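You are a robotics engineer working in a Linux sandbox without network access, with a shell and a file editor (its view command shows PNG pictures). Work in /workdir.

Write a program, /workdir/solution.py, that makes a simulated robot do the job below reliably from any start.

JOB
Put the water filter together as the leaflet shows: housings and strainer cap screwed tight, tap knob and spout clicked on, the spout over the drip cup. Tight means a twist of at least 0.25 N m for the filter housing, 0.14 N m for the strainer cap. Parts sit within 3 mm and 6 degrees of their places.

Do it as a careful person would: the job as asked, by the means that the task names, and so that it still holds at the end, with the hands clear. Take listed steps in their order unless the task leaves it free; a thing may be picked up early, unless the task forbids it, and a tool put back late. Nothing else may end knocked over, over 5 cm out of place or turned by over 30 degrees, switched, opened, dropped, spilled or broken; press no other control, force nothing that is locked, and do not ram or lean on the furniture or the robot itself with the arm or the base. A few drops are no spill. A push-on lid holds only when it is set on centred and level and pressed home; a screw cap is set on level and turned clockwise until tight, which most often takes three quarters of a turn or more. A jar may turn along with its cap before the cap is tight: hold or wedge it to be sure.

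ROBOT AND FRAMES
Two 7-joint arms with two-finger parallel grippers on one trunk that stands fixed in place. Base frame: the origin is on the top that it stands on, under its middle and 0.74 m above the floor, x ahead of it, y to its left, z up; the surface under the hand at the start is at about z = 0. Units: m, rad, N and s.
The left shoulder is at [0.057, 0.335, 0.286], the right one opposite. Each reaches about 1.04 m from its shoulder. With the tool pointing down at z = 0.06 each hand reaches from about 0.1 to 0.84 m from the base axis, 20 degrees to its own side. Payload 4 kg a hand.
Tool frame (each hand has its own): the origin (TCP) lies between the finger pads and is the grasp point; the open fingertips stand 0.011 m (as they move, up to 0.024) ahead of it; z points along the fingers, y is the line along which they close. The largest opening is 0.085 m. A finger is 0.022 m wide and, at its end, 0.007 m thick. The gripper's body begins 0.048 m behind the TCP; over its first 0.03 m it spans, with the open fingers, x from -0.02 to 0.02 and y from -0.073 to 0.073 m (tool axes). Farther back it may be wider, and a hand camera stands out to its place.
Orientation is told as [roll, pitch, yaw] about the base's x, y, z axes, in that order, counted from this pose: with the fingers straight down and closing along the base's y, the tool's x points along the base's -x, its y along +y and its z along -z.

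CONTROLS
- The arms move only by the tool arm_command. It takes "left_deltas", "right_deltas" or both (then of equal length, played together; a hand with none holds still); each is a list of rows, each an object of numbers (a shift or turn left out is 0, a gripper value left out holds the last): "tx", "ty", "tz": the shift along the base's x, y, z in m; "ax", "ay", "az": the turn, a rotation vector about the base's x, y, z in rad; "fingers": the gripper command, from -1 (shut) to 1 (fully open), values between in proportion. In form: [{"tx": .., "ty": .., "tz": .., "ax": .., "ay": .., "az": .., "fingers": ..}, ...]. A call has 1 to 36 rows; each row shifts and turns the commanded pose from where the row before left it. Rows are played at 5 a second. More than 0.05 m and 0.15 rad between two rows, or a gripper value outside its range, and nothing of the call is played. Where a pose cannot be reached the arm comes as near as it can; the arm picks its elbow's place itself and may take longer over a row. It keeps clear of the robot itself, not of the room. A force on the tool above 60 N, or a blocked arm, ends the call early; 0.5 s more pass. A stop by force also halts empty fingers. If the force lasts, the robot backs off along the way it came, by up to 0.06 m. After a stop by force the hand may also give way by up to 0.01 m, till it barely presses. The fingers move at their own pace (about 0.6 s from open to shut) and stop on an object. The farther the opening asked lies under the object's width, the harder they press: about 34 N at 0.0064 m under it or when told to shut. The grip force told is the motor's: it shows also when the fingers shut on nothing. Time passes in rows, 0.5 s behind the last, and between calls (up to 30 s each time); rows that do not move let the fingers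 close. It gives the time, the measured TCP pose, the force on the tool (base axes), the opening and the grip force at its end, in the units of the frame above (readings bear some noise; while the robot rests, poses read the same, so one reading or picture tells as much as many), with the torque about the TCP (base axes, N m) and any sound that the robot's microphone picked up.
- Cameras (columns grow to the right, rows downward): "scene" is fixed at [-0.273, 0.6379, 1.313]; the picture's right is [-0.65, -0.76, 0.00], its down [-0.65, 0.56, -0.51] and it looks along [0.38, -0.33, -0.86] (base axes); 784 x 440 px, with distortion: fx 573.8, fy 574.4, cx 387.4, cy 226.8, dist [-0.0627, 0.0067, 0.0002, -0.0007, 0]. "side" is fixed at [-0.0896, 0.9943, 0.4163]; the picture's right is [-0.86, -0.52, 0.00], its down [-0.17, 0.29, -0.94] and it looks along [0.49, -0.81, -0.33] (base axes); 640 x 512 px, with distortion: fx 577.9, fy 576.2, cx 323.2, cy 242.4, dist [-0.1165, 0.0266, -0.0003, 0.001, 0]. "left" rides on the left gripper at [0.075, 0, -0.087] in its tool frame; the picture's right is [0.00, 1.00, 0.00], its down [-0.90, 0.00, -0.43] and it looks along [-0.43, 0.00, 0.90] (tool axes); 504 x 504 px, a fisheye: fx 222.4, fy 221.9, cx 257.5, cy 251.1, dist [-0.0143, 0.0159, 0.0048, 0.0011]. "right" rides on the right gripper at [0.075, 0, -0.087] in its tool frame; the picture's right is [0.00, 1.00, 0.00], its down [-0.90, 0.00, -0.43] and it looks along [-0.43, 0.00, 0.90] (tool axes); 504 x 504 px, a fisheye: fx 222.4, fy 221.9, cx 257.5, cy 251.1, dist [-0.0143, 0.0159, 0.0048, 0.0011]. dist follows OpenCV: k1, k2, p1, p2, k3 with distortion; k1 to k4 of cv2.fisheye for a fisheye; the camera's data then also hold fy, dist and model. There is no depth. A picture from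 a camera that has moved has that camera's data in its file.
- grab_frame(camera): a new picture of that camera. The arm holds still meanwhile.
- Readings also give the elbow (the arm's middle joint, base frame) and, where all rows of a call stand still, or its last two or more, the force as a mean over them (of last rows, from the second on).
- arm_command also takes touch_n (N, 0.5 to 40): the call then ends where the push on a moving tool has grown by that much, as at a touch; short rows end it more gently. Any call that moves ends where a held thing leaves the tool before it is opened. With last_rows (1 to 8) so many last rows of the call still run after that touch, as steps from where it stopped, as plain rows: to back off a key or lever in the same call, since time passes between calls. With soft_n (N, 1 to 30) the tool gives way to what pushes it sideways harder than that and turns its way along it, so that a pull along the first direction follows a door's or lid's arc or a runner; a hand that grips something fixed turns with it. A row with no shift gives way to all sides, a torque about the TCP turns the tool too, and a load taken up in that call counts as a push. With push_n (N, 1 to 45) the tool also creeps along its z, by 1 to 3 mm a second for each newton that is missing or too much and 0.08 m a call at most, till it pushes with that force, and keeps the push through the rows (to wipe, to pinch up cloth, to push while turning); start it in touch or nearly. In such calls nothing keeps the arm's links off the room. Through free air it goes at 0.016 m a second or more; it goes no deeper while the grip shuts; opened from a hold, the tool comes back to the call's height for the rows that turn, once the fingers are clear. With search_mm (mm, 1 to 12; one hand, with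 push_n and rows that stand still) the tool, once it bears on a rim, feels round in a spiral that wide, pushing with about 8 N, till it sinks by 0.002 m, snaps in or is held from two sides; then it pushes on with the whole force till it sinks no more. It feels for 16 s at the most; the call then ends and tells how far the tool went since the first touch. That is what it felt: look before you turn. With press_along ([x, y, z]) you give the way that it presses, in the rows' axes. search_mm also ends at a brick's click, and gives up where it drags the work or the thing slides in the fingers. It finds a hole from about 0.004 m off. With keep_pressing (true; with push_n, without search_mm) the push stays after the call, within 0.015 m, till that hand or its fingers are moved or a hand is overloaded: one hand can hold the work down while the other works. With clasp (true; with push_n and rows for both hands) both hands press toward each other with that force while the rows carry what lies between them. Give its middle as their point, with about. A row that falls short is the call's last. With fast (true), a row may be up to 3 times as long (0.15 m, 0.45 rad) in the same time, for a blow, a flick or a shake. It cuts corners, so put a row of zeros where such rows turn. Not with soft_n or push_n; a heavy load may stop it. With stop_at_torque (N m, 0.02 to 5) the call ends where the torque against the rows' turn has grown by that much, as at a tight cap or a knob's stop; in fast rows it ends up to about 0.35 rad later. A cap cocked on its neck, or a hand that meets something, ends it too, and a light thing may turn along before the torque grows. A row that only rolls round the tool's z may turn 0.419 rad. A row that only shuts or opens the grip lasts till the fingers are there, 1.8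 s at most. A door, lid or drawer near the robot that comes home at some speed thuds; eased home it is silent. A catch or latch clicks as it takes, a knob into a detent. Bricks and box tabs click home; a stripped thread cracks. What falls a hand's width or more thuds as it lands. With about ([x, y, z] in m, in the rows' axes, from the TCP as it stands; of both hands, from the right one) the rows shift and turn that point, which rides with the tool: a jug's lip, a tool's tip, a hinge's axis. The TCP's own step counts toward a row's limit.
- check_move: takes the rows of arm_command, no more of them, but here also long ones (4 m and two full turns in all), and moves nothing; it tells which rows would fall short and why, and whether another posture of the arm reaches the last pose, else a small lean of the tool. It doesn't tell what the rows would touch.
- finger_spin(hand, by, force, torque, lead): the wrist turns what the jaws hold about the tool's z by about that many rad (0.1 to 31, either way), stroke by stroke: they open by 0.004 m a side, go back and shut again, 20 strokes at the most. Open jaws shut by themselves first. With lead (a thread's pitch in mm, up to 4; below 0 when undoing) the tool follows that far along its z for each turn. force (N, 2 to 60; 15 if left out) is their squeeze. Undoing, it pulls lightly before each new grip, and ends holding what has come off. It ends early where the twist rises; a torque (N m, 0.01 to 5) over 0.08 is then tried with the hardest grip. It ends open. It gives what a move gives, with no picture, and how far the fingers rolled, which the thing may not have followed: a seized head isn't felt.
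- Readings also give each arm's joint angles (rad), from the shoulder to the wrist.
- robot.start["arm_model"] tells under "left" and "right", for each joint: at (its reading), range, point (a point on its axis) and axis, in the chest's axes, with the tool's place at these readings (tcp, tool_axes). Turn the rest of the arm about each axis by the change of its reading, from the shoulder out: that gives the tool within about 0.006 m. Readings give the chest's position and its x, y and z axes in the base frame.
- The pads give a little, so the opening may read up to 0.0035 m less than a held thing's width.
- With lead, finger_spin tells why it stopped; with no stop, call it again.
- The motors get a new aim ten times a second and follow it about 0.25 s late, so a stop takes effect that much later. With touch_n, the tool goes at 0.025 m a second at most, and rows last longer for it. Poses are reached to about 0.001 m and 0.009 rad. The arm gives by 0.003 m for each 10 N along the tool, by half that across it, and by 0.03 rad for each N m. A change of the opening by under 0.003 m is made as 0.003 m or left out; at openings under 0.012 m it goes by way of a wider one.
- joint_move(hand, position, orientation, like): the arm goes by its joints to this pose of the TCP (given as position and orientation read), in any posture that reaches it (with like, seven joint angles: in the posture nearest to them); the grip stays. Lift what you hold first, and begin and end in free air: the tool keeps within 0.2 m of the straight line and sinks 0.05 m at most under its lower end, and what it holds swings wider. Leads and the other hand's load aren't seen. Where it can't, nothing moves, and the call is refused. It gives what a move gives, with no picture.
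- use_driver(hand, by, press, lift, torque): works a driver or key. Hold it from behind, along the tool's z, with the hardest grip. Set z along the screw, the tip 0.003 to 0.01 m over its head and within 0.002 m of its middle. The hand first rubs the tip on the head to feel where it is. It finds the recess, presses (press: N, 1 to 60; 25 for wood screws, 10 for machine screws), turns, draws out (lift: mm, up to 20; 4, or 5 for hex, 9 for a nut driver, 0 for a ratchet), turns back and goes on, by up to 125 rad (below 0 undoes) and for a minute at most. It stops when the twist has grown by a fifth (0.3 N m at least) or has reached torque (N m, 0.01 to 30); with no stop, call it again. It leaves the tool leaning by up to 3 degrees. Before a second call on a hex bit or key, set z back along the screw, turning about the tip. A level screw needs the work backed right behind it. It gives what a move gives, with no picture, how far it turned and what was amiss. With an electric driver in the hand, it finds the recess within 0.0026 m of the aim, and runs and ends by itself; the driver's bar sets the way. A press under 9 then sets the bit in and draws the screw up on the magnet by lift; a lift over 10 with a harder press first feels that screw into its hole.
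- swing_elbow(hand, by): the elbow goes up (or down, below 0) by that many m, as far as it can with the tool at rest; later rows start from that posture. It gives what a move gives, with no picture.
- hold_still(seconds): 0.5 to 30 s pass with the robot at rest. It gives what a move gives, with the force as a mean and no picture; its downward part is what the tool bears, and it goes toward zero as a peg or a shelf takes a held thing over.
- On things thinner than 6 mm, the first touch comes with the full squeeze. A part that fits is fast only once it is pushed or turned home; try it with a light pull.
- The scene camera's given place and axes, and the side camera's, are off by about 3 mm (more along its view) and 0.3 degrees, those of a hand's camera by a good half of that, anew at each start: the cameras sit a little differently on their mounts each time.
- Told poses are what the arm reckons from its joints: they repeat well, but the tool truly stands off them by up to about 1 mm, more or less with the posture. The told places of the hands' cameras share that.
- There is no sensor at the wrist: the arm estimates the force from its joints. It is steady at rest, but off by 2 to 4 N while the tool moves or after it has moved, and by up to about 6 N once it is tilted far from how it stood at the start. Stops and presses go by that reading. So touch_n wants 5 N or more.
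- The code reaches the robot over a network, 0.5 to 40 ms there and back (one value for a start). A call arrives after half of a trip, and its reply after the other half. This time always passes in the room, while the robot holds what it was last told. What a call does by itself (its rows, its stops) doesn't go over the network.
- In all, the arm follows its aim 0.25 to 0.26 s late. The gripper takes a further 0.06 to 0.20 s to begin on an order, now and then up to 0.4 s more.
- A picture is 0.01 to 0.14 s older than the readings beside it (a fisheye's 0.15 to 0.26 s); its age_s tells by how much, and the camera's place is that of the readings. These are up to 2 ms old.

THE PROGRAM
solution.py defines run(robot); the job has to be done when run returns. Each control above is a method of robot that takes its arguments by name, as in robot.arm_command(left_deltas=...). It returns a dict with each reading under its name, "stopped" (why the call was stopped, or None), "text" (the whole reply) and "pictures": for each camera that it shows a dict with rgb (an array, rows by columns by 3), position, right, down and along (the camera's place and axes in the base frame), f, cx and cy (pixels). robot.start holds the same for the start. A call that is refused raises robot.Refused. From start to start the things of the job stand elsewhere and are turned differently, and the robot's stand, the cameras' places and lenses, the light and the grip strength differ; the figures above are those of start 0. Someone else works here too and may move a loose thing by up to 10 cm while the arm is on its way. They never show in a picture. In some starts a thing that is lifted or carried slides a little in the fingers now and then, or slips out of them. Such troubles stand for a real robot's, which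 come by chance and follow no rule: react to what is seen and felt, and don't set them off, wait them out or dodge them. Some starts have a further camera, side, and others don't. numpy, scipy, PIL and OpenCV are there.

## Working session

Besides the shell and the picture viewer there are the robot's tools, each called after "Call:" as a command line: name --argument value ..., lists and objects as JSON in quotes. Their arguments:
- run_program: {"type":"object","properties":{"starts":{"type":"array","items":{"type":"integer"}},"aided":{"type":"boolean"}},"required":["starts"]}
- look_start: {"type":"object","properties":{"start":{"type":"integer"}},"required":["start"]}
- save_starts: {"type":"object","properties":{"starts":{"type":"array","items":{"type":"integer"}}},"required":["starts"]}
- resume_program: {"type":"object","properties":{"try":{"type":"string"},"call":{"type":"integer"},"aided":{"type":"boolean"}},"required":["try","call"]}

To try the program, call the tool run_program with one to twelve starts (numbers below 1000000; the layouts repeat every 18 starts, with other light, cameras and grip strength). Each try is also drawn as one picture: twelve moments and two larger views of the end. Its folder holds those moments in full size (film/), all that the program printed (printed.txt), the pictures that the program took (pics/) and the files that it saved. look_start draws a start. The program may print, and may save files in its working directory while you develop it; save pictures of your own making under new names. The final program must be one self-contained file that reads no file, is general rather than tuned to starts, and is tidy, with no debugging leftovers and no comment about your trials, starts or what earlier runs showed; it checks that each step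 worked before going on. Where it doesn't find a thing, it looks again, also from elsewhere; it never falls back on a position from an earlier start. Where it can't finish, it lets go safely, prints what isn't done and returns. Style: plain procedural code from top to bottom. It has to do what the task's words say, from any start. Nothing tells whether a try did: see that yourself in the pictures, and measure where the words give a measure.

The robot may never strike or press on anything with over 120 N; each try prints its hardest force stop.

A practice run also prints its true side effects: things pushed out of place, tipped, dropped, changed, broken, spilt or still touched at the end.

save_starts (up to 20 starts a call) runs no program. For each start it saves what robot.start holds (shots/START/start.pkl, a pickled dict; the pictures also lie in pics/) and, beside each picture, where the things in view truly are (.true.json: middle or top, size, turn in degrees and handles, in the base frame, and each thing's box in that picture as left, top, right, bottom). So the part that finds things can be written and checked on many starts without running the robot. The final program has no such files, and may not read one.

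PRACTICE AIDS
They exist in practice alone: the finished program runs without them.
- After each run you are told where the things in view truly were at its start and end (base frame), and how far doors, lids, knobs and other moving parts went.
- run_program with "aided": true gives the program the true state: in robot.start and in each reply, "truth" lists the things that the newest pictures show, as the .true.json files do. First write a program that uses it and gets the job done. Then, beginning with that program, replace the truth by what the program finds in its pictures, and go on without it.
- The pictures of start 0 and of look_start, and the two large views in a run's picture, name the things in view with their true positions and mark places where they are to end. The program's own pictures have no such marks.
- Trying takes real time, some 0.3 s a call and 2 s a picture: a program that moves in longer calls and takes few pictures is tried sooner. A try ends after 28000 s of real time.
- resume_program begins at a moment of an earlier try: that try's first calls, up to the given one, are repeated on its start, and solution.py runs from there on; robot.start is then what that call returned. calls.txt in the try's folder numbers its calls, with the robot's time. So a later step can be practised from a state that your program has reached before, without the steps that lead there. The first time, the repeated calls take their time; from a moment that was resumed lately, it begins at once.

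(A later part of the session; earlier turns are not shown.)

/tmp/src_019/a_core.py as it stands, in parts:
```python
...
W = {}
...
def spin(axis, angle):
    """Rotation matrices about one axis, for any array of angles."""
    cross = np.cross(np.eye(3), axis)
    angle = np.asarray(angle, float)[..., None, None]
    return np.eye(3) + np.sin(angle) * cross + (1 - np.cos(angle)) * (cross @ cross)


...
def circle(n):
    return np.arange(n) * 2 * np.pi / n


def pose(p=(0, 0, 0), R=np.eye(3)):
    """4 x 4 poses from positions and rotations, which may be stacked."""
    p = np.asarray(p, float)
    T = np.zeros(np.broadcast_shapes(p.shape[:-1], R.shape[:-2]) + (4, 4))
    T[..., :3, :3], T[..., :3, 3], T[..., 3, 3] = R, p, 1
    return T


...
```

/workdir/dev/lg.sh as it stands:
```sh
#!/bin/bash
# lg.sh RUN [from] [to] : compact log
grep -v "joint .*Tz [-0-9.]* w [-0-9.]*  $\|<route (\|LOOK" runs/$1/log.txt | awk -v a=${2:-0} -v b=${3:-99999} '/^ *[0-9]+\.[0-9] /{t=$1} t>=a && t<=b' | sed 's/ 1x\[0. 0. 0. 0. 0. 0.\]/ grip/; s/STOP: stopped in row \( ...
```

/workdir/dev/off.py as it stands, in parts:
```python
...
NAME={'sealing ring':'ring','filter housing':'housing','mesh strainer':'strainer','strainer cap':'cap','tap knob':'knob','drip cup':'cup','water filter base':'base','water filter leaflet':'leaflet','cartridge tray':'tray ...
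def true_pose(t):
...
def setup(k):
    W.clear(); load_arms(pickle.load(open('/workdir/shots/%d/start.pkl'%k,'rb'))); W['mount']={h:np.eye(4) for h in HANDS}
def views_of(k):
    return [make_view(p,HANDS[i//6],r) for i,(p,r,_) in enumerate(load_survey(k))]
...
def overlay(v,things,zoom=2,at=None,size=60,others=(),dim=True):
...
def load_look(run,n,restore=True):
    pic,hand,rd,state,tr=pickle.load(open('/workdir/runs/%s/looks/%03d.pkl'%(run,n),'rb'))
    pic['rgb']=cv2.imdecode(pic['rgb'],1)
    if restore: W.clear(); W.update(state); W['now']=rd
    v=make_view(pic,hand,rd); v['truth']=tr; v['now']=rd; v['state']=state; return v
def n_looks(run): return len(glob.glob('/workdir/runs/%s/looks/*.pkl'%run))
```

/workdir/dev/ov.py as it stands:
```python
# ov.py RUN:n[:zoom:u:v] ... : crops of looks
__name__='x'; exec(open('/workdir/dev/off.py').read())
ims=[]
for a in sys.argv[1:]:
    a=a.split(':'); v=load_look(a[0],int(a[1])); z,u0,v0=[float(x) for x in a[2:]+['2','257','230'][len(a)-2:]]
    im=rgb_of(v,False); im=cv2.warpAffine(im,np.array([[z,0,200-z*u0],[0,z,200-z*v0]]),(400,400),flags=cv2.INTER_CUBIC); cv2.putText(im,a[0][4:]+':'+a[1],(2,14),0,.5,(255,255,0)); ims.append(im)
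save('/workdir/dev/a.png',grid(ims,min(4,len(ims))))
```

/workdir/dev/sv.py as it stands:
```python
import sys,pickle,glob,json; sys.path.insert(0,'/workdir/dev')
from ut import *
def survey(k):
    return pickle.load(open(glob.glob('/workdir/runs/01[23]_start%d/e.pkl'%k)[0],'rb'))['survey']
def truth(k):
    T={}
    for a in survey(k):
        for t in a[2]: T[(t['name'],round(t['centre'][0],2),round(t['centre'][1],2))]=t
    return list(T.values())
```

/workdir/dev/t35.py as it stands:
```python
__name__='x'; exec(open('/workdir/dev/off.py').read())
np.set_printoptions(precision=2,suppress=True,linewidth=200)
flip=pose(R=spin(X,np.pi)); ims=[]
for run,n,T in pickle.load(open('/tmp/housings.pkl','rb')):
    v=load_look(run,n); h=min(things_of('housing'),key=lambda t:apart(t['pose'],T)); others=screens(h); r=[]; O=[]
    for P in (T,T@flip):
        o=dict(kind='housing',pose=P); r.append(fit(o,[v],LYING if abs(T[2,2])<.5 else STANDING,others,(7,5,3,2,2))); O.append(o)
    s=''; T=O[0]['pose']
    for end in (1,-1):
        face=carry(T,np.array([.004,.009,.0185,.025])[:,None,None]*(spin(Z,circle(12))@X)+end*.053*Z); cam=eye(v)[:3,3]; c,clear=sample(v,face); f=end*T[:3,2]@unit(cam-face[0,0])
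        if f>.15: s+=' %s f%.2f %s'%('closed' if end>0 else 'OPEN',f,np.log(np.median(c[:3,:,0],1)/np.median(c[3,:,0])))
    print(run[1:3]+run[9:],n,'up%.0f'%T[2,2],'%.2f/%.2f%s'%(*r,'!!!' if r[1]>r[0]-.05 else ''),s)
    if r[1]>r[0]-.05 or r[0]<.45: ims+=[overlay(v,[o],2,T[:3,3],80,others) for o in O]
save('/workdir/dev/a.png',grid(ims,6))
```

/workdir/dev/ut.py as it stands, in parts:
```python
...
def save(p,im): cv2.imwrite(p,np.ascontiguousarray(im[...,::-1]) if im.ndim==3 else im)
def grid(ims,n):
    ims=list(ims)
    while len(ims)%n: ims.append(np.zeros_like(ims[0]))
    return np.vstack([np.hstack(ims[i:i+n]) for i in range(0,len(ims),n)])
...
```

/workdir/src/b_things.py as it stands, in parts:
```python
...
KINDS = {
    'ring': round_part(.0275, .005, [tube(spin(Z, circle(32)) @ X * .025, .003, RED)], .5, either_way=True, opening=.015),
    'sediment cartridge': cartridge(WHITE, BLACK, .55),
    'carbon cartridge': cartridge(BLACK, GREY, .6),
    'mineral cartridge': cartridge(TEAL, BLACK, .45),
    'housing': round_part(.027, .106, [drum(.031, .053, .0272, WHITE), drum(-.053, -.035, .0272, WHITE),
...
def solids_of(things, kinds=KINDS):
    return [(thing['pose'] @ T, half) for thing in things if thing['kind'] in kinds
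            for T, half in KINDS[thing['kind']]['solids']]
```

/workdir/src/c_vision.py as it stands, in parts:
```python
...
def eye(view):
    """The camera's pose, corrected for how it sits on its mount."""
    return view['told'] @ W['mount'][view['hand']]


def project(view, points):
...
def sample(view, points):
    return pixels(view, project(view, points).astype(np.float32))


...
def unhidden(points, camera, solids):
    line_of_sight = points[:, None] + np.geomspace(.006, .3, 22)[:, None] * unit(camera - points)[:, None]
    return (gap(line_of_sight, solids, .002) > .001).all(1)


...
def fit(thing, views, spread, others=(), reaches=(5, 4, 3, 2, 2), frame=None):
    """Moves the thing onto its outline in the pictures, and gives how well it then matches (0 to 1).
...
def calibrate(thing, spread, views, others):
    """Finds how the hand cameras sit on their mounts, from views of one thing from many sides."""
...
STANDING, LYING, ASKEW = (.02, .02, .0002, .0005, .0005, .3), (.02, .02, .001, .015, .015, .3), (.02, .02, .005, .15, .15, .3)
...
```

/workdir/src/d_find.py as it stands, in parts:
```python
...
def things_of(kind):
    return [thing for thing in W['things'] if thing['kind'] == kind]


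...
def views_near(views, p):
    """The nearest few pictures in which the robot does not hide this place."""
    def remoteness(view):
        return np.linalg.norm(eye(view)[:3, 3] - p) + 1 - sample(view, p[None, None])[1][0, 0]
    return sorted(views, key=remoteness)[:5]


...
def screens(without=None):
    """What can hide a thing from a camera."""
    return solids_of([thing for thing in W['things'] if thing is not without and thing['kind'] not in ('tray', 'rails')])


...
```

```bash
cd /workdir && W=200 dev/lg.sh 021_start8 829 1021 | head -110; grep LOOK runs/021_start8/log.txt | awk '$1>829 && $1<1021' | awk '{printf "%s:%s ", $1,$4}'
```

```text
 829.1 <follow_base True base@[353. -13. 30.] err [1.6 0. 0.7] tilt 0.1/0 yaw -90.6/-91.0 m0.74 
 829.1 <finish None 
 829.1 <advance True 
 829.1 >advance 8
 829.1 <plan_move None 
 829.1 >drag hous
 829.1 <plan_drag (right,<[ 412.9 -388.2 85.5] 17deg>,[-0. 0. 0.]) 
 829.1 >calibrate_hand right
 829.1 <calibrate_hand None True [0. 0. 0.] [0. 0. 0.] 
 839.7 #438 r grip -> [ 423.2 -377.7 173. ] F [-0.5 0.1 2.1] Tz 0.09 w 0.0 
 840.7 <follow_parts None hous@[ 408. -394. 31.] err [-1.4 0.2 -0.5] tilt 89.9/90 m0.67 
 843.2 #441 r 9x[ 0.2 -0.6 -40.8 0. 0.3 0.1] -> [ 422.9 -378.4 132. ] F [0.1 1.1 0. ] Tz 0.08 w 0.0 
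 845.7 #442 r 10x[-10.1 -10.4 -47.6 0.3 -0.2 0.2] {'touch_n': 7} -> [ 412.7 -388.7 84.5] F [-1.3 0.9 1.2] Tz 0.12 w 0.0 
 847.4 #443 r 6x[ 0. 0. -12. 0. 0. 0.] {'touch_n': 6} -> [ 413.5 -388.5 79.5] F [-0.7 1.2 1.1] Tz 0.21 w 0.0 STOP6 touch
 848.6 #444 r 4x[-0.8 -0.2 -7. -0.1 -0. 0. ] {'touch_n': 6} -> [ 413.5 -388.5 79.5] F [-0.8 0.7 1.3] Tz 0.17 w 0.0 STOP3 touch
 851.5 #445 r 12x[-45. 0. 0. 0. 0. 0.] {'push_n': 6, 'press_along': [0, 0, -1]} -> [ 373.2 -386.9 84.2] F [ 4.6 1.2 12.9] Tz -0.06 w 0.0 
 853.1 #446 r 5x[ 0. 0. 20. 0. 0. 0.] {'touch_n': 12} -> [ 367.4 -388.4 98.7] F [-0.5 0.8 0.1] Tz 0.00 w 0.0 
 854.4 #447 r 4x[ 4.1 4.1 19.1 0. 0. 0. ] {'touch_n': 12} -> [ 371. -384.5 118. ] F [-0.8 -0.1 0.3] Tz -0.20 w 0.0 
 855.1 #448 r 1x[ 6.7 6.4 28.5 0. 0. 0. ] -> [ 378.7 -378. 146.8] F [-0.1 -0.4 -0.5] Tz -0.08 w 0.0 
 855.9 #449 r 1x[-1. -0.1 26.2 0. 0. 0. ] -> [ 378. -378.6 172.9] F [-1.2 0.5 -1.2] Tz -0.02 w 0.0 
 855.9 >find_again hous right
 875.3 <find_parts (hous) hous@[ 405. -395. 31.] err [-2. 1.2 0.1] tilt 89.5/90 m0.53 [cpu 1.8]
 875.3 <find_again None [cpu 2.0]
 875.3 <drag True [cpu 3.2]
 875.3 <advance True [cpu 3.3]
 875.3 >advance 8
 875.3 <plan_move None 
 875.3 >drag hous
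 875.3 <plan_drag (left,<[ 405. -381.3 81.9] 34deg>,[-0. 0. 0.]) 
 875.3 >calibrate_hand left
 875.3 <calibrate_hand None True [ 0.3 -1.3 2.7] [ 3.1 -0.2 -0.2] 
 895.8 #464 l grip -> [ 404.9 -352.9 169.7] F [ 2.7 -0.7 2. ] Tz 0.11 w 0.0 
 896.8 <follow_parts None hous@[ 408. -396. 31.] err [0.7 0.4 0. ] tilt 89.5/90 m0.47 
 899.5 #467 l 10x[ 2.2 -0.9 -46.6 -0.1 0.2 1.1] {'touch_n': 7} -> [ 407.4 -354.3 122.7] F [-0.7 1.3 -0.9] Tz 0.43 w 0.0 
 900.5 <follow_parts None hous@[ 408. -396. 31.] err [ 0.8 -0.1 -0.1] tilt 89.7/90 m0.51 
 901.3 #470 l 1x[-0.8 -0.1 0.1 0.1 -0.4 0.3] -> [ 406.4 -354.5 123. ] F [1.7 0.6 0.9] Tz 0.09 w 0.0 
 903.9 #471 l 10x[ 1. -28. -41.3 -0.1 -0. -0.2] {'touch_n': 7} -> [ 407.3 -382.4 82.6] F [ 1. 1.5 -0.2] Tz 0.19 w 0.0 
 905.5 #472 l 6x[ 0. 0. -12. 0. 0. 0.] {'touch_n': 6} -> [ 407.4 -382.9 80.6] F [1.7 1.6 0.8] Tz 0.15 w 0.0 STOP5 touch
 907.0 #473 l 6x[ -0.1 0.5 -10. 0.4 0. -0. ] {'touch_n': 6} -> [ 407.4 -382.7 80.5] F [1.7 0. 2.1] Tz 0.11 w 0.0 STOP5 touch
 909.9 #474 l 12x[-45. 0. 0. 0. 0. 0.] {'push_n': 6, 'press_along': [0, 0, -1]} -> [ 362.4 -381.8 77.2] F [2.6 3.3 6.2] Tz 0.08 w 0.0 
 911.4 #475 l 5x[ 0. 0. 20. 0. 0. 0.] {'touch_n': 12} -> [ 361.1 -382.3 95. ] F [2.7 0.6 0.8] Tz -0.05 w 0.0 
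 912.9 #476 l 4x[-0.3 11.3 16.5 0. 0. 0. ] {'touch_n': 12} -> [ 361.3 -370.7 111.2] F [ 0. -0.3 0.2] Tz 0.15 w 0.0 
 913.8 #477 l 2x[-0.9 16.6 25.1 0. 0. 0. ] -> [ 360.3 -354.4 136.3] F [ 1.1 -0.8 1.3] Tz 0.06 w 0.0 
 914.8 #478 l 2x[ 0.1 0.3 33.5 0.1 0.1 0. ] -> [ 360. -353.6 170.4] F [ 2.3 -0.1 0.4] Tz -0.01 w 0.0 
 914.8 >find_again hous left
 914.8 >survey ()
 981.5 >check_seats (view,view,view,view,view,view)
 981.5 <sits True carb@[386. 27. 84.] err [-0.6 -1.2 -0.4] tilt 0.0/0 m0.23 
 981.5 <sits True mine@[385. -53. 84.] err [ 0.1 -1.2 -0.4] tilt 0.0/0 m0.69 
 981.5 <sits True ring@[385. -53. 39.] err [ 0.1 -0.2 -0.4] tilt 0.0/0 m0.65 
 981.5 <sits True ring@[388. 107. 39.] err [-0.3 0.7 -0.4] tilt 0.0/0 m0.65 
 981.5 <sits True ring@[386. 27. 39.] err [0.4 0.8 0.6] tilt 0.0/0 m0.65 
 981.5 <sits True sedi@[388. 107. 84.] err [ 0.7 -0.2 -0.4] tilt 0.0/0 m0.65 
 981.5 <check_seats None 
 981.5 <find_parts (hous) hous@[ 401. -380. 32.] err [-0.6 1.9 0.5] tilt 89.4/90 m0.61 [cpu 3.9]
 981.5 <survey None 
 leaf@[502.9 -42.7 0.4] tilt 0 m0.58
 base@[352. -13. 29.] err [0.7 0.3 0.1] tilt 0.0/0 yaw -90.9/-91.0 m0.66
 carb@[386. 27. 84.] err [-0.6 -1.2 -0.4] tilt 0.0/0 m0.82
 mine@[385. -53. 84.] err [ 0.1 -1.2 -0.4] tilt 0.0/0 m0.73
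 knob@[ 342. -330. 15.] err [-0.2 1.5 -0.1] tilt 0.0/0 m0.73
 ring@[385. -53. 39.] err [ 0.1 -0.2 -0.4] tilt 0.0/0 m0.83
 ring@[388. 107. 39.] err [-0.3 0.7 -0.4] tilt 0.0/0 m0.86
 ring@[386. 27. 39.] err [0.4 0.8 0.6] tilt 0.0/0 m0.87
 cap@[ 201. -110. 15.] err [ 0.8 0.3 -0. ] tilt 0.0/0 m0.79
 spou@[ 403. -429. 70.] err [ 0.1 1.3 -0.7] tilt 2.0/2 m0.48
 sedi@[388. 107. 84.] err [ 0.7 -0.2 -0.4] tilt 0.0/0 m0.84
 hous@[386. 27. 94.] err [ 0.4 -0.2 0.1] tilt 0.0/0 m0.71
 cup@[ 149. -263. 12.] err [-0.2 -0.2 -0.1] tilt 0.0/0 m0.71
 stra@[296. 201. 20.] err [-0.7 0.3 -0. ] tilt 0.0/0 m0.50
 hous@[388. 107. 94.] err [ 0.7 -0.2 0.1] tilt 0.0/0 m0.58
 tray@[340.7 288.8 -0.2] tilt 0 m0.51
 tray@[ 341. -370. -0.2] tilt 0 m0.49
 hous@[ 401. -380. 32.] err [-0.6 1.9 0.5] tilt 89.4/90 m0.61
 table [ -95. -715. 720. 580.] [cpu 7.3]
 981.5 <find_again None [cpu 7.3]
 981.5 <drag True [cpu 8.7]
 981.5 <advance True [cpu 8.9]
 981.5 >advance 8
 981.5 <plan_move (3.143,right,<[ 447. -360.3 45.6] 26deg>,0.054,<[180. 75. 27.] 90deg>) [cpu 6.2]
 981.5 >pick hous right <[ 447. -360.3 45.6] 26deg> 0.054
 981.5 >calibrate_hand right
 981.5 <calibrate_hand None True [0. 0. 0.] [0. 0. 0.] 
1001.4 #518 r grip -> [ 456.1 -340.6 171.5] F [-1.3 0.4 -0.9] Tz 0.10 w 65.5 
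1002.4 <follow_parts None hous@[ 401. -380. 31.] err [-0.9 1.7 0.1] tilt 89.3/90 m0.55 
1006.5 #521 r 17x[ 0.1 -0.3 -81.5 0. -0. -0.3] {'touch_n': 7} -> [ 456.1 -340.6 89.7] F [0.7 0.2 0.3] Tz 0.15 w 65.5 
1007.5 <follow_parts None hous@[ 400. -381. 31.] err [-1.6 1.4 -0.4] tilt 89.5/90 m0.48 
1008.9 #524 r 3x[ 0. 0. 83.9 0. 0. 0. ] -> [ 456.2 -340.2 174.1] F [-0.3 0.6 -0.6] Tz -0.13 w 65.5 
1008.9 <pick False 
1008.9 <advance True [cpu 6.5]
1008.9 >advance 8
1008.9 <plan_move (2.023,right,<[ 448.7 -367. 38.4] 36deg>,0.054,None) [cpu 1.1]
1008.9 >pick hous right <[ 448.7 -367. 38.4] 36deg> 0.054
1008.9 >calibrate_hand right
1008.9 <calibrate_hand None True [0. 0. 0.] [0. 0. 0.] 
1018.8 #526 r grip -> [ 477.4 -365.6 169.7] F [ 0.5 0.8 -0.3] Tz 0.15 w 65.5 
1019.8 <follow_parts None hous@[ 401. -382. 30.] err [-1.1 -0.3 -0.8] tilt 89.9/90 m0.52 
1020.7 #529 r 1x[0. 0. 4.3 0. 0. 0. ] -> [ 477.2 -365.7 174. ] F [ 0.5 0.9 -0.6] Tz 0.05 w 65.5 
1020.7 <pick False 
1020.7 <advance True [cpu 1.2]
1020.7 >advance 8
1020.7 <plan_move (3.148,right,<[ 446.6 -362.3 43.8] 27deg>,0.054,<[180. 75. 27.] 90deg>) [cpu 6.3]
1020.7 >pick hous right <[ 446.6 -362.3 43.8] 27deg> 0.054
1020.7 >calibrate_hand right
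1020.7 <calibrate_hand None True [0. 0. 0.] [0. 0. 0.] 
829.1:64 840.7:65 859.6:66 867.5:67 875.3:68 896.8:69 900.5:70 922.4:71 926.1:72 934.0:73 937.4:74 942.5:75 946.4:76 957.6:77 961.2:78 969.2:79 972.6:80 977.7:81 981.5:82 1002.4:83 1007.5:84 1019.8:85 
```

```bash
cd /workdir && python dev/ov.py 021_start8:65:1:257:230 021_start8:67:1:257:230 021_start8:69:1:257:230 021_start8:83:1:257:230; grep -n "filter housing" -r runs/021_start8/*.json 2>/dev/null | head -3; ls runs/021_start8; grep -A22 "^#8\b\|^8\b\|start 8" dev/all.txt | head -30
```

```text
calls.txt
film
film.png
log.txt
looks
pics
printed.txt
solution.py
```

View /workdir/dev/a.png

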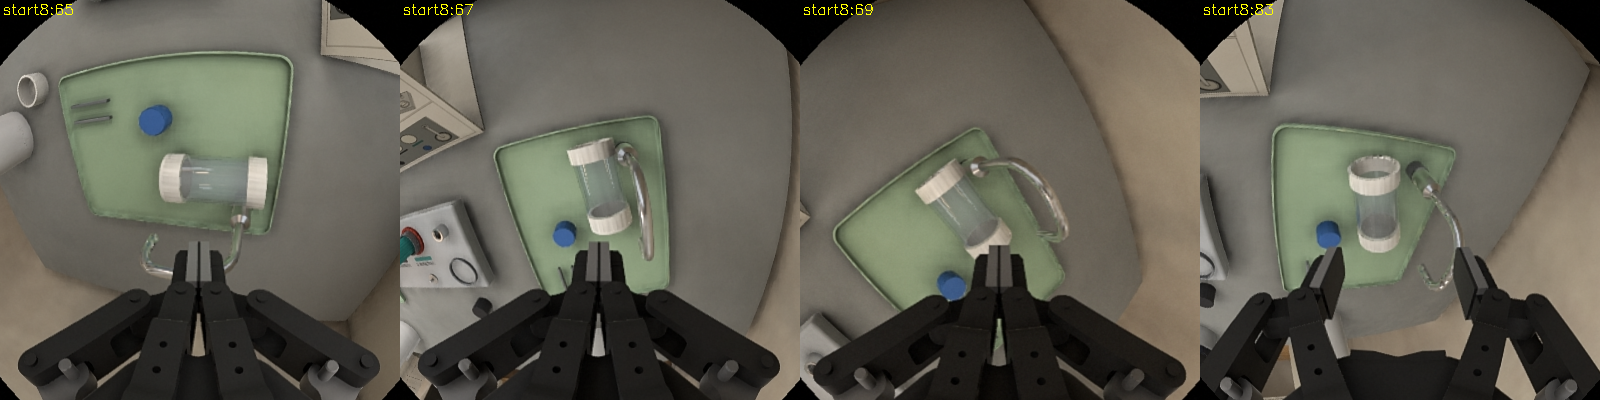

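```bash
cd /workdir && cat > dev/t39.py <<'E'
__name__='x'; exec(open('/workdir/dev/off.py').read())
run='021_start2'; ims=[]
for n in range(n_looks(run)-12,n_looks(run)):
    v=load_look(run,n)
    for t in v['truth']:
        if t['name']=='filter housing' and t['centre'][0]>.68:
            print(n,t['centre'],t['tilt'],t['yaw'],W['table'].ravel(),eye(v)[:3,3].round(2)); ims.append(overlay(v,[],3,t['centre'],65,dim=False))
save('/workdir/dev/a.png',grid(ims[:4],4))
E
python dev/t39.py; cat /tmp/t2.txt; grep -h "^ table" runs/02[01]*/log.txt | sort | uniq -c
```

```text
163 [0.705, 0.184, 0.027] 90 -10.0 [-0.095 -0.815  0.72   0.48 ] [ 0.33 -0.47  0.42]
164 [0.705, 0.184, 0.027] 90 -10.0 [-0.095 -0.815  0.72   0.48 ] [ 0.09 -0.48  0.51]
165 [0.705, 0.184, 0.027] 90 -10.0 [-0.095 -0.815  0.72   0.48 ] [ 0.26 -0.48  0.42]
166 [0.705, 0.184, 0.027] 90 -10.0 [-0.095 -0.815  0.72   0.48 ] [ 0.49 -0.46  0.42]
167 [0.705, 0.184, 0.027] 90 -10.0 [-0.095 -0.815  0.72   0.48 ] [ 0.49 -0.21  0.42]
168 [0.705, 0.184, 0.027] 90 -10.0 [-0.095 -0.815  0.72   0.48 ] [0.33 0.05 0.42]
169 [0.705, 0.184, 0.027] 90 -10.0 [-0.095 -0.815  0.72   0.48 ] [ 0.13 -0.13  0.42]
170 [0.705, 0.184, 0.027] 90 -10.0 [-0.095 -0.815  0.72   0.48 ] [0.26 0.48 0.42]
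171 [0.705, 0.184, 0.027] 90 -10.0 [-0.095 -0.815  0.72   0.48 ] [0.49 0.46 0.42]
172 [0.705, 0.184, 0.027] 90 -10.0 [-0.095 -0.815  0.72   0.48 ] [0.49 0.21 0.42]
173 [0.705, 0.184, 0.027] 90 -10.0 [-0.095 -0.815  0.72   0.48 ] [ 0.33 -0.05  0.42]
174 [0.705, 0.184, 0.027] 90 -10.0 [-0.095 -0.815  0.72   0.48 ] [0.13 0.13 0.42]
#0 34s missing [] trays 2
#1 33s missing [] trays 2
#2 31s missing [] trays 2
#3 32s missing [] trays 2
#4 31s FLIP missing [] trays 2
#5 31s missing [] trays 2
#6 31s missing [] trays 2
#7 31s missing [] trays 2
#8 32s missing [] trays 2
#9 30s FLIP missing [] trays 2
#10 30s missing [] trays 2
#11 30s missing [] trays 2
#12 30s missing [] trays 2
      1  table [ -90. -810.  715.  475.] [cpu 19.8]
      1  table [ -90. -810.  715.  475.] [cpu 25.5]
      1  table [ -90. -810.  720.  480.] [cpu 19.2]
      1  table [ -90. -810.  720.  480.] [cpu 26.2]
      1  table [ -95. -615.  700.  675.] [cpu 19.9]
      1  table [ -95. -615.  700.  675.] [cpu 27.1]
      1  table [ -95. -615.  700.  680.] [cpu 23.0]
      1  table [ -95. -615.  700.  680.] [cpu 27.6]
      1  table [ -95. -615.  715.  675.] [cpu 34.2]
      1  table [ -95. -615.  720.  680.] [cpu 32.0]
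      1  table [ -95. -715.  720.  580.] [cpu 14.0]
      1  table [ -95. -715.  720.  580.] [cpu 19.2]
      1  table [ -95. -715.  720.  580.] [cpu 23.7]
      1  table [ -95. -715.  720.  580.] [cpu 32.4]
      1  table [ -95. -715.  720.  580.] [cpu 7.3]
      1  table [ -95. -815.  715.  480.] [cpu 24.5]
      1  table [ -95. -815.  715.  480.] [cpu 3.5]
      1  table [ -95. -815.  715.  480.] [cpu 31.9]
      1  table [ -95. -815.  715.  480.] [cpu 32.4]
      1  table [ -95. -815.  715.  480.] [cpu 7.4]
      1  table [ -95. -815.  720.  480.] [cpu 19.1]
      1  table [ -95. -815.  720.  480.] [cpu 22.9]
      1  table [ -95. -815.  720.  480.] [cpu 25.1]
      1  table [ -95. -815.  720.  480.] [cpu 26.5]
      1  table [ -95. -815.  720.  480.] [cpu 27.9]
      2  table [ -95. -815.  720.  480.] [cpu 28.4]
      1  table [ -95. -815.  720.  480.] [cpu 28.5]
      1  table [ -95. -815.  720.  480.] [cpu 3.7]
      1  table [ -95. -815.  720.  480.] [cpu 31.6]
      2  table [ -95. -815.  720.  480.] [cpu 32.3]
      1  table [ -95. -815.  720.  480.] [cpu 34.9]
      1  table [ -95. -815.  720.  480.] [cpu 39.5]
      1  table [ -95. -815.  720.  480.] [cpu 43.4]
      1  table [ -95. -815.  720.  480.] [cpu 43.7]
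      1  table [ -95. -815.  720.  480.] [cpu 7.7]
      1  table [ -95. -865.  720.  430.] [cpu 24.1]
      1  table [ -95. -865.  720.  430.] [cpu 25.1]
      1  table [-140. -865.  670.  430.] [cpu 24.7]
      1  table [-140. -865.  670.  430.] [cpu 30.5]
      1  table [-140. -870.  665.  430.] [cpu 2.1]
      1  table [-140. -870.  665.  430.] [cpu 32.1]
      1  table [-140. -870.  665.  430.] [cpu 6.2]
      1  table [-140. -870.  665.  440.] [cpu 19.2]
      1  table [-140. -870.  665.  440.] [cpu 26.5]
```

View /workdir/dev/a.png

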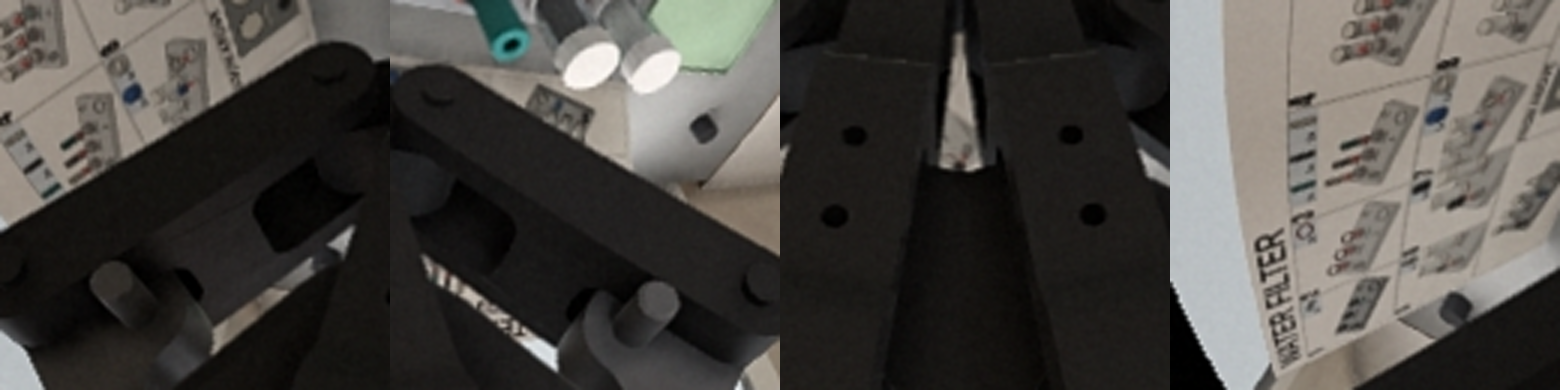

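```bash
cd /workdir && ls runs/021_start2/film | tail -5; cat > dev/t39.py <<'E'
__name__='x'; exec(open('/workdir/dev/off.py').read())
run='021_start2'; ims=[]
for n in range(n_looks(run)-24,n_looks(run)):
    v=load_look(run,n); p=np.array([.705,.184,.027])
    if sample(v,p[None,None])[1][0,0]>.9 and unhidden(p[None],eye(v)[:3,3],solids_of(W['things'],['leaflet']))[0]:
        print(n,eye(v)[:3,3].round(2)); ims.append(overlay(v,[],3,p,65,dim=False))
print(things_of('leaflet')[0]['pose'].round(3))
save('/workdir/dev/a.png',grid(ims[:4],4))
E
python dev/t39.py
```

```text
07_671s.png
08_933s.png
09_1153s.png
10_1361s.png
11_1584s.png
153 [0.35 0.07 0.42]
155 [0.57 0.1  0.44]
156 [0.55 0.4  0.44]
157 [0.33 0.48 0.42]
160 [ 0.18 -0.04  0.42]
171 [0.49 0.46 0.42]
172 [0.49 0.21 0.42]
[[ 1.     0.009 -0.     0.507]
 [-0.009  1.     0.    -0.089]
 [ 0.    -0.     1.     0.   ]
 [ 0.     0.     0.     1.   ]]
```

View /workdir/dev/a.png

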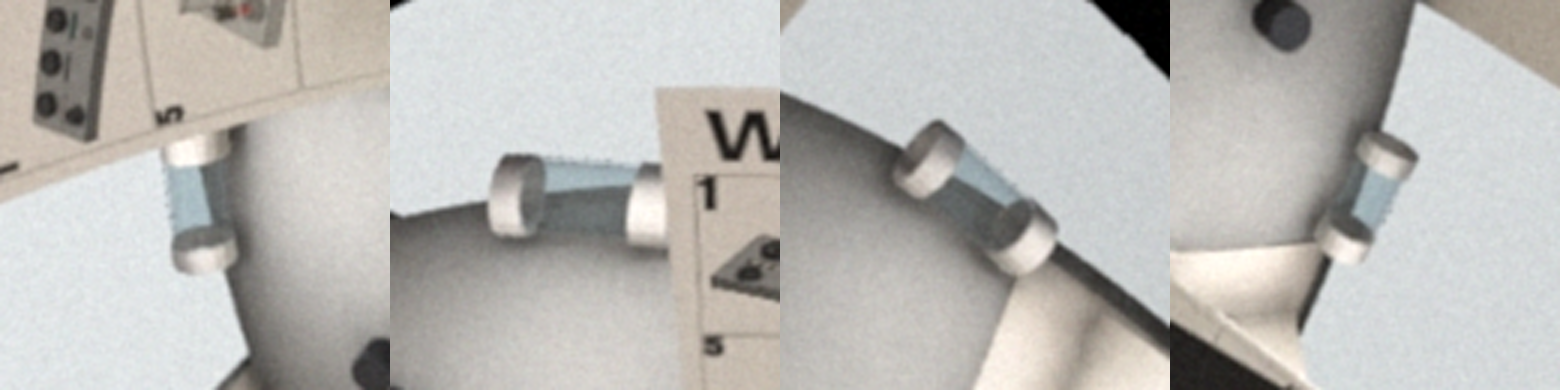

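```bash
cd /workdir && cat > dev/t39.py <<'E'
__name__='x'; exec(open('/workdir/dev/off.py').read())
ims=[]
for run in ('021_start0','021_start8','021_start1'):
    load_look(run,14); (_,r),(f,_)=W['table']; k=0
    for n in range(12):
        v=load_look(run,n); p=np.array([f,r,.05])
        if sample(v,p[None,None])[1][0,0]>.9 and k<2 and v['hand']=='right':
            k+=1; im=overlay(v,[],3,p,80,dim=False); o=np.round(project(v,p))-80
            for g,c in ((0,(255,0,0)),(.02,(0,255,0)),(.04,(0,0,255))):
                for uv in project(v,np.array([(f+g,r-g,z) for z in np.arange(0,.4,.03)])): cv2.circle(im,tuple(((uv-o+.5)*3).astype(int)),2,c,-1)
            ims.append(im); print(run,n,f,r)
save('/workdir/dev/a.png',grid(ims,3))
E
python dev/t39.py
```

```text
021_start0 9 0.7150000000000001 -0.615
021_start1 9 0.7200000000000001 -0.615
```

View /workdir/dev/a.png

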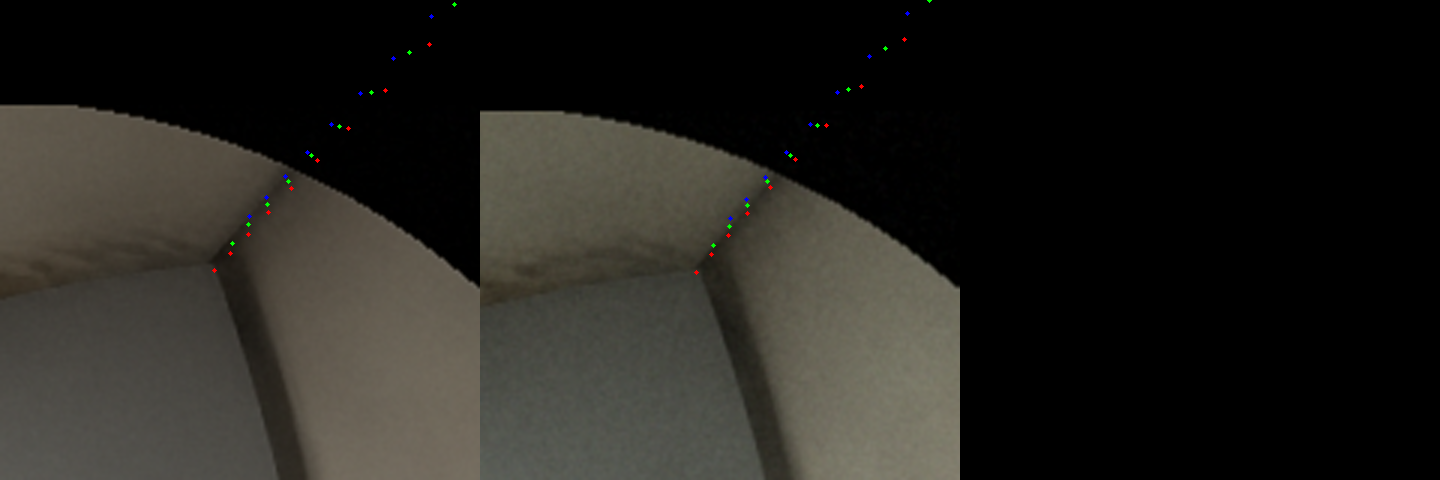

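```bash
cd /workdir && cat dev/t2.py; cat dev/t20.py; python dev/t35.py | cut -c1-150
```

```text
# offline survey on the recorded 12-view surveys
__name__='x'; exec(open('/workdir/dev/off.py').read())
np.set_printoptions(precision=1,suppress=True,linewidth=200)
def centre(t): return carry(t['pose'],[(0,0,.029)])[0] if t['kind']=='base' else carry(t['pose'],[(-.037,0,.068)])[0] if t['kind']=='spout' else t['pose'][:3,3]
LOOKOUTS[1:]=[]
worst={}
for k in [int(a) for a in sys.argv[1:]] or range(18):
    setup(k); V=views_of(k); it=iter(V); W.update(things=[],gone=[],hand='left',table=None)
    width=lambda h:0; travel=lambda h,T:True; look=lambda h:next(it)
    t0=time.time(); survey(); s='#%d %.0fs'%(k,time.time()-t0); tr=truth(k)
    for t in W['things']:
        same=[u for u in tr if NAME.get(u['name'],u['name'])==t['kind']]
        if t['kind'] in('rails','leaflet','tray') or not same: continue
        u=min(same,key=lambda u:np.linalg.norm(centre(t)-u['centre'])); e=(centre(t)-u['centre'])*1000; tl=np.degrees(np.arccos(min(1,abs(t['pose'][2,2]))))
        bad=np.linalg.norm(e)>3.5 or abs(tl-u['tilt'])>5
        if t['kind']=='housing' and u['centre'][2]<.029 and t['pose'][:3,2]@true_pose(u)['pose'][:3,2]<.9: s+=' FLIP'
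        if bad: s+=' BAD %s %s tilt %.0f/%d m%.2f'%(t['kind'],e,tl,u['tilt'],t['match'])
        else: worst.setdefault(t['kind'],[]).append(t['match'])
    print(s,'missing',[kd for kd in SEARCH_ORDER if missing(kd)],'trays',len(things_of('tray')),flush=True)
for kd,m in worst.items(): print(kd,np.sort(m)[:4]*100,np.median(m).round(2))
# offline: post-drop surveys of run 020 (first 12 views), then the close looks
__name__='x'; exec(open('/workdir/dev/off.py').read())
import re
np.set_printoptions(precision=0,suppress=True,linewidth=200)
def centre(t): return carry(t['pose'],[(0,0,.029)])[0] if t['kind']=='base' else carry(t['pose'],[(-.037,0,.068)])[0] if t['kind']=='spout' else t['pose'][:3,3]
def marks(run):
    L=open('/workdir/runs/%s/log.txt'%run).read()
    return int(re.search(r'AFTER (\d+)',L).group(1)),int(re.search(r'CLOSE (\d+)',L).group(1))
def load(k):
    run='020_start%d'%k; a,c=marks(run); C=[load_look(run,i) for i in range(c,n_looks(run))]
    V=[load_look(run,i) for i in range(a+11,a-1,-1)][::-1]
    tr={}
    for v in V+C[:1]:
        for t in v['truth']: tr[(t['name'],*np.round(t['centre'],2))]=t
    return V,C,list(tr.values())
def judge(t,tr):
    same=[u for u in tr if NAME.get(u['name'],u['name'])==t['kind']]
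    if not same: return ' %s:ghost(m%.2f)'%(t['kind'][:4],t['match'])
    u=min(same,key=lambda u:np.linalg.norm(centre(t)-u['centre'])); e=(centre(t)-u['centre'])*1000; tl=np.degrees(np.arccos(np.clip(t['pose'][2,2],-1,1)))
    d=abs(tl-u['tilt'])
    if 'either_way' in KINDS[t['kind']]: d=min(d,abs(180-tl-u['tilt']))
    if np.linalg.norm(e)>(6 if t['kind']=='spout' else 4) or d>7: return ' %s:%s/%.0f:%d/m%.2f'%(t['kind'][:4],e,tl,u['tilt'],t['match'])
    return ''
KS=[0,1,3,4,5,6,7,9,10,11,13,14]
if sys.argv[0].endswith('t20.py'):
  LOOKOUTS[1:]=[]
  for k in [int(a) for a in sys.argv[1:]] or KS:
    V,C,tr=load(k); it=iter(V); W['hand']=V[0]['hand']; W['gone']=[]
    width=lambda h:0; travel=lambda h,T:True; look=lambda h:next(it)
    t0=time.time(); survey(); s='#%d %.0fs'%(k,time.time()-t0)
    for t in loose_parts(): s+=judge(t,tr)
    print(s,'| spout m%.2f'%sum(t['match'] for t in things_of('spout')),'missing',[kd[:4] for kd in SEARCH_ORDER if missing(kd)],flush=True)
1912 81 up-0 0.76/0.44  closed f0.17 [0.01 0.01 0.01]
1912 82 up-0 0.74/0.43  closed f0.27 [-0.02 -0.02 -0.03]
1912 99 up0 0.46/0.36  closed f0.70 [-0.03 -0.02 -0.02]
1912 100 up0 0.49/0.29  closed f0.93 [-0.04 -0.02 -0.01]
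1912 121 up-0 0.74/0.51 
1912 122 up-0 0.71/0.45 
1915 51 up1 0.65/0.36  closed f0.91 [0. 0. 0.]
1915 57 up1 0.61/0.36  closed f0.90 [0.07 0.07 0.05]
1915 74 up1 0.76/0.44  closed f0.91 [ 0.  0. -0.]
192 75 up-0 0.67/0.44 
192 76 up-0 0.61/0.40 
192 82 up-0 0.65/0.46 
192 83 up-0 0.62/0.40 
192 89 up-0 0.54/0.34  closed f0.27 [-0.02 -0.01 -0.01]
192 90 up-0 0.48/0.31  closed f0.39 [ 0.01 -0.01 -0.02]
195 47 up-0 0.04/0.04!!! 
195 48 up0 0.06/0.04!!! 
195 54 up0 0.08/0.08!!! 
195 55 up0 0.06/0.11!!! 
195 61 up-0 0.75/0.51 
198 49 up-0 0.77/0.49  closed f0.61 [-0.01 -0.01 -0.  ]
198 50 up-0 0.68/0.40  closed f0.85 [-0.01 -0.    0.  ]
210 50 up0 0.56/0.41 
210 51 up-0 0.54/0.39 
210 52 up0 0.49/0.30 
210 57 up-0 0.46/0.37 
210 58 up-0 0.46/0.35 
210 67 up-0 0.48/0.46!!!  OPEN f0.48 [-0.08 -0.1  -0.16]
210 68 up0 0.54/0.43 
210 69 up-0 0.46/0.45!!!  OPEN f0.47 [-0.05 -0.08 -0.13]
210 70 up-0 0.55/0.48 
210 71 up-0 0.54/0.47 
210 83 up-1 0.61/0.61!!!  OPEN f0.90 [-0.61 -0.59 -0.55]
210 95 up-1 0.62/0.61!!!  OPEN f0.90 [-0.62 -0.61 -0.55]
210 96 up-1 0.45/0.33  OPEN f0.28 [-0.22 -0.23 -0.14]
211 60 up-0 0.53/0.37 
211 61 up-0 0.39/0.26 
211 66 up-0 0.57/0.45  closed f0.25 [-0.06 -0.06 -0.04]
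211 67 up-0 0.49/0.37  closed f0.36 [ 0.   -0.    0.01]
211 76 up-0 0.70/0.44 
211 77 up-0 0.64/0.42 
2112 56 up-0 0.76/0.45  closed f0.17 [-0.05 -0.03  0.02]
2112 57 up-0 0.71/0.44  closed f0.28 [-0.04 -0.03 -0.02]
2112 70 up-0 0.48/0.40 
2112 71 up0 0.51/0.37 
2112 80 up0 0.73/0.49 
2112 81 up-0 0.71/0.45 
212 75 up-0 0.64/0.44 
212 76 up-0 0.61/0.37 
212 81 up-0 0.67/0.46 
212 82 up-0 0.62/0.42 
213 48 up0 0.76/0.48 
213 49 up0 0.70/0.47 
213 54 up-0 0.65/0.42 
213 55 up0 0.62/0.39 
213 60 up0 0.74/0.46 
213 61 up-0 0.69/0.38 
214 71 up-0 0.05/0.05!!! 
214 82 up0 0.04/0.05!!! 
214 83 up-0 0.09/0.08!!! 
214 88 up-0 0.08/0.10!!! 
214 89 up-0 0.13/0.14!!! 
218 59 up0 0.75/0.47 
218 60 up-0 0.70/0.43 
218 65 up-0 0.04/0.05!!!  OPEN f0.22 [0.01 0.01 0.  ]
219 76 up0 0.68/0.44 
219 90 up0 0.71/0.47 
219 91 up-0 0.52/0.44  closed f0.26 [-0.08 -0.08 -0.04]
219 92 up-0 0.45/0.37  closed f0.40 [-0.06 -0.05 -0.04]
219 113 up-0 0.47/0.40  closed f0.62 [-0.02 -0.02 -0.02]
219 114 up-0 0.46/0.29  closed f0.86 [ 0.01 -0.01  0.01]
219 117 up1 0.66/0.38  closed f0.89 [ 0. -0.  0.]
```

```bash
cd /workdir && pkill -f "dev/t2.py"; pkill -f "dev/t20.py"; sleep 1; pkill -f "dev/t20.py"; cat /tmp/t2.txt | tail -5; cat > dev/t40.py <<'E'
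# housing flip margins in the 18 surveys (table housings only), per fit variant
__name__='x'; exec(open('/workdir/dev/off.py').read())
np.set_printoptions(precision=2,suppress=True,linewidth=200)
flip=pose(R=spin(X,np.pi)); ims=[]
for k in range(18):
    setup(k); V=views_of(k); tr=truth(k); W['things']=[true_pose(t) for t in tr if NAME.get(t['name'],t['name']) in KINDS]
    W['base']=things_of('base')[0]; lf=solids_of(W['things'],['leaflet']); fit(W['base'],V,STANDING,lf); calibrate(W['base'],STANDING,V,lf)
    s='#%d'%k
    for t in things_of('housing'):
        T=t['pose']
        if T[2,3]>.029 and abs(T[2,2])<.5: continue
        vs=views_near(V,T[:3,3]); o=screens(t); s+=' |'
        for spread in ((LYING,(.02,.02,.0002,.001,.001,.3)) if abs(T[2,2])<.5 else (STANDING,)):
            O=[dict(kind='housing',pose=P) for P in (T,T@flip)]; m=[fit(x,vs,spread,o,(4,3,2,2)) for x in O]
            s+=' %.2f%+.2f%s'%(m[0],m[0]-m[1],'!' if m[0]-m[1]<.02 else '')
        if m[0]-m[1]<.02: ims+=[overlay(v,[x],4,T[:3,3],45,o) for v in vs[:2] for x in O]
    print(s,flush=True)
if ims: save('/workdir/dev/a.png',grid(ims[:16],4))
E
python dev/t40.py
```

```text
#11 30s missing [] trays 2
#12 30s missing [] trays 2
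#13 30s missing [] trays 2
#14 31s missing [] trays 2
#15 31s missing [] trays 2
#0 | 0.47+0.01! 0.46+0.01! | 0.65+0.07 0.66+0.08 | 0.61+0.04 0.61+0.05
#1 | 0.66+0.02 0.66+0.03 | 0.46+0.09 0.46+0.09 | 0.60+0.01! 0.60+0.03
#2 | 0.53+0.12 0.53+0.14 | 0.72+0.07 0.72+0.07 | 0.64+0.08 0.64+0.10
#3 | 0.73+0.20 0.73+0.22 | 0.66+0.11 0.68+0.15 | 0.65+0.03 0.65+0.04
#4 | 0.08+0.01! 0.07+0.00!
#5 | 0.72+0.05 0.72+0.05
#6 | 0.65+0.03 0.65+0.03 | 0.70+0.15 0.70+0.15 | 0.75+0.22 0.76+0.23
#7 | 0.68+0.08 0.68+0.10
#8 | 0.71+0.13 0.69+0.15
#9 | 0.63+0.06 0.63+0.06 | 0.69+0.08 0.69+0.09 | 0.72-0.04! 0.72-0.04!
#10 | 0.69+0.10 0.68+0.12
#11 | 0.53+0.06 0.52+0.08 | 0.66+0.11 0.66+0.13
#12 | 0.53+0.08 0.53+0.10 | 0.70+0.08 0.69+0.07 | 0.69+0.14 0.68+0.15
#13 | 0.68+0.17 0.67+0.18 | 0.82+0.27 0.81+0.27 | 0.69+0.11 0.69+0.13
#14 | 0.56+0.06 0.56+0.06
#15 | 0.59+0.25 | 0.70+0.29
#16 | 0.64+0.06 0.64+0.06 | 0.75+0.19 0.75+0.21
#17 | 0.52+0.12 0.51+0.12 | 0.80+0.32 0.80+0.32
```

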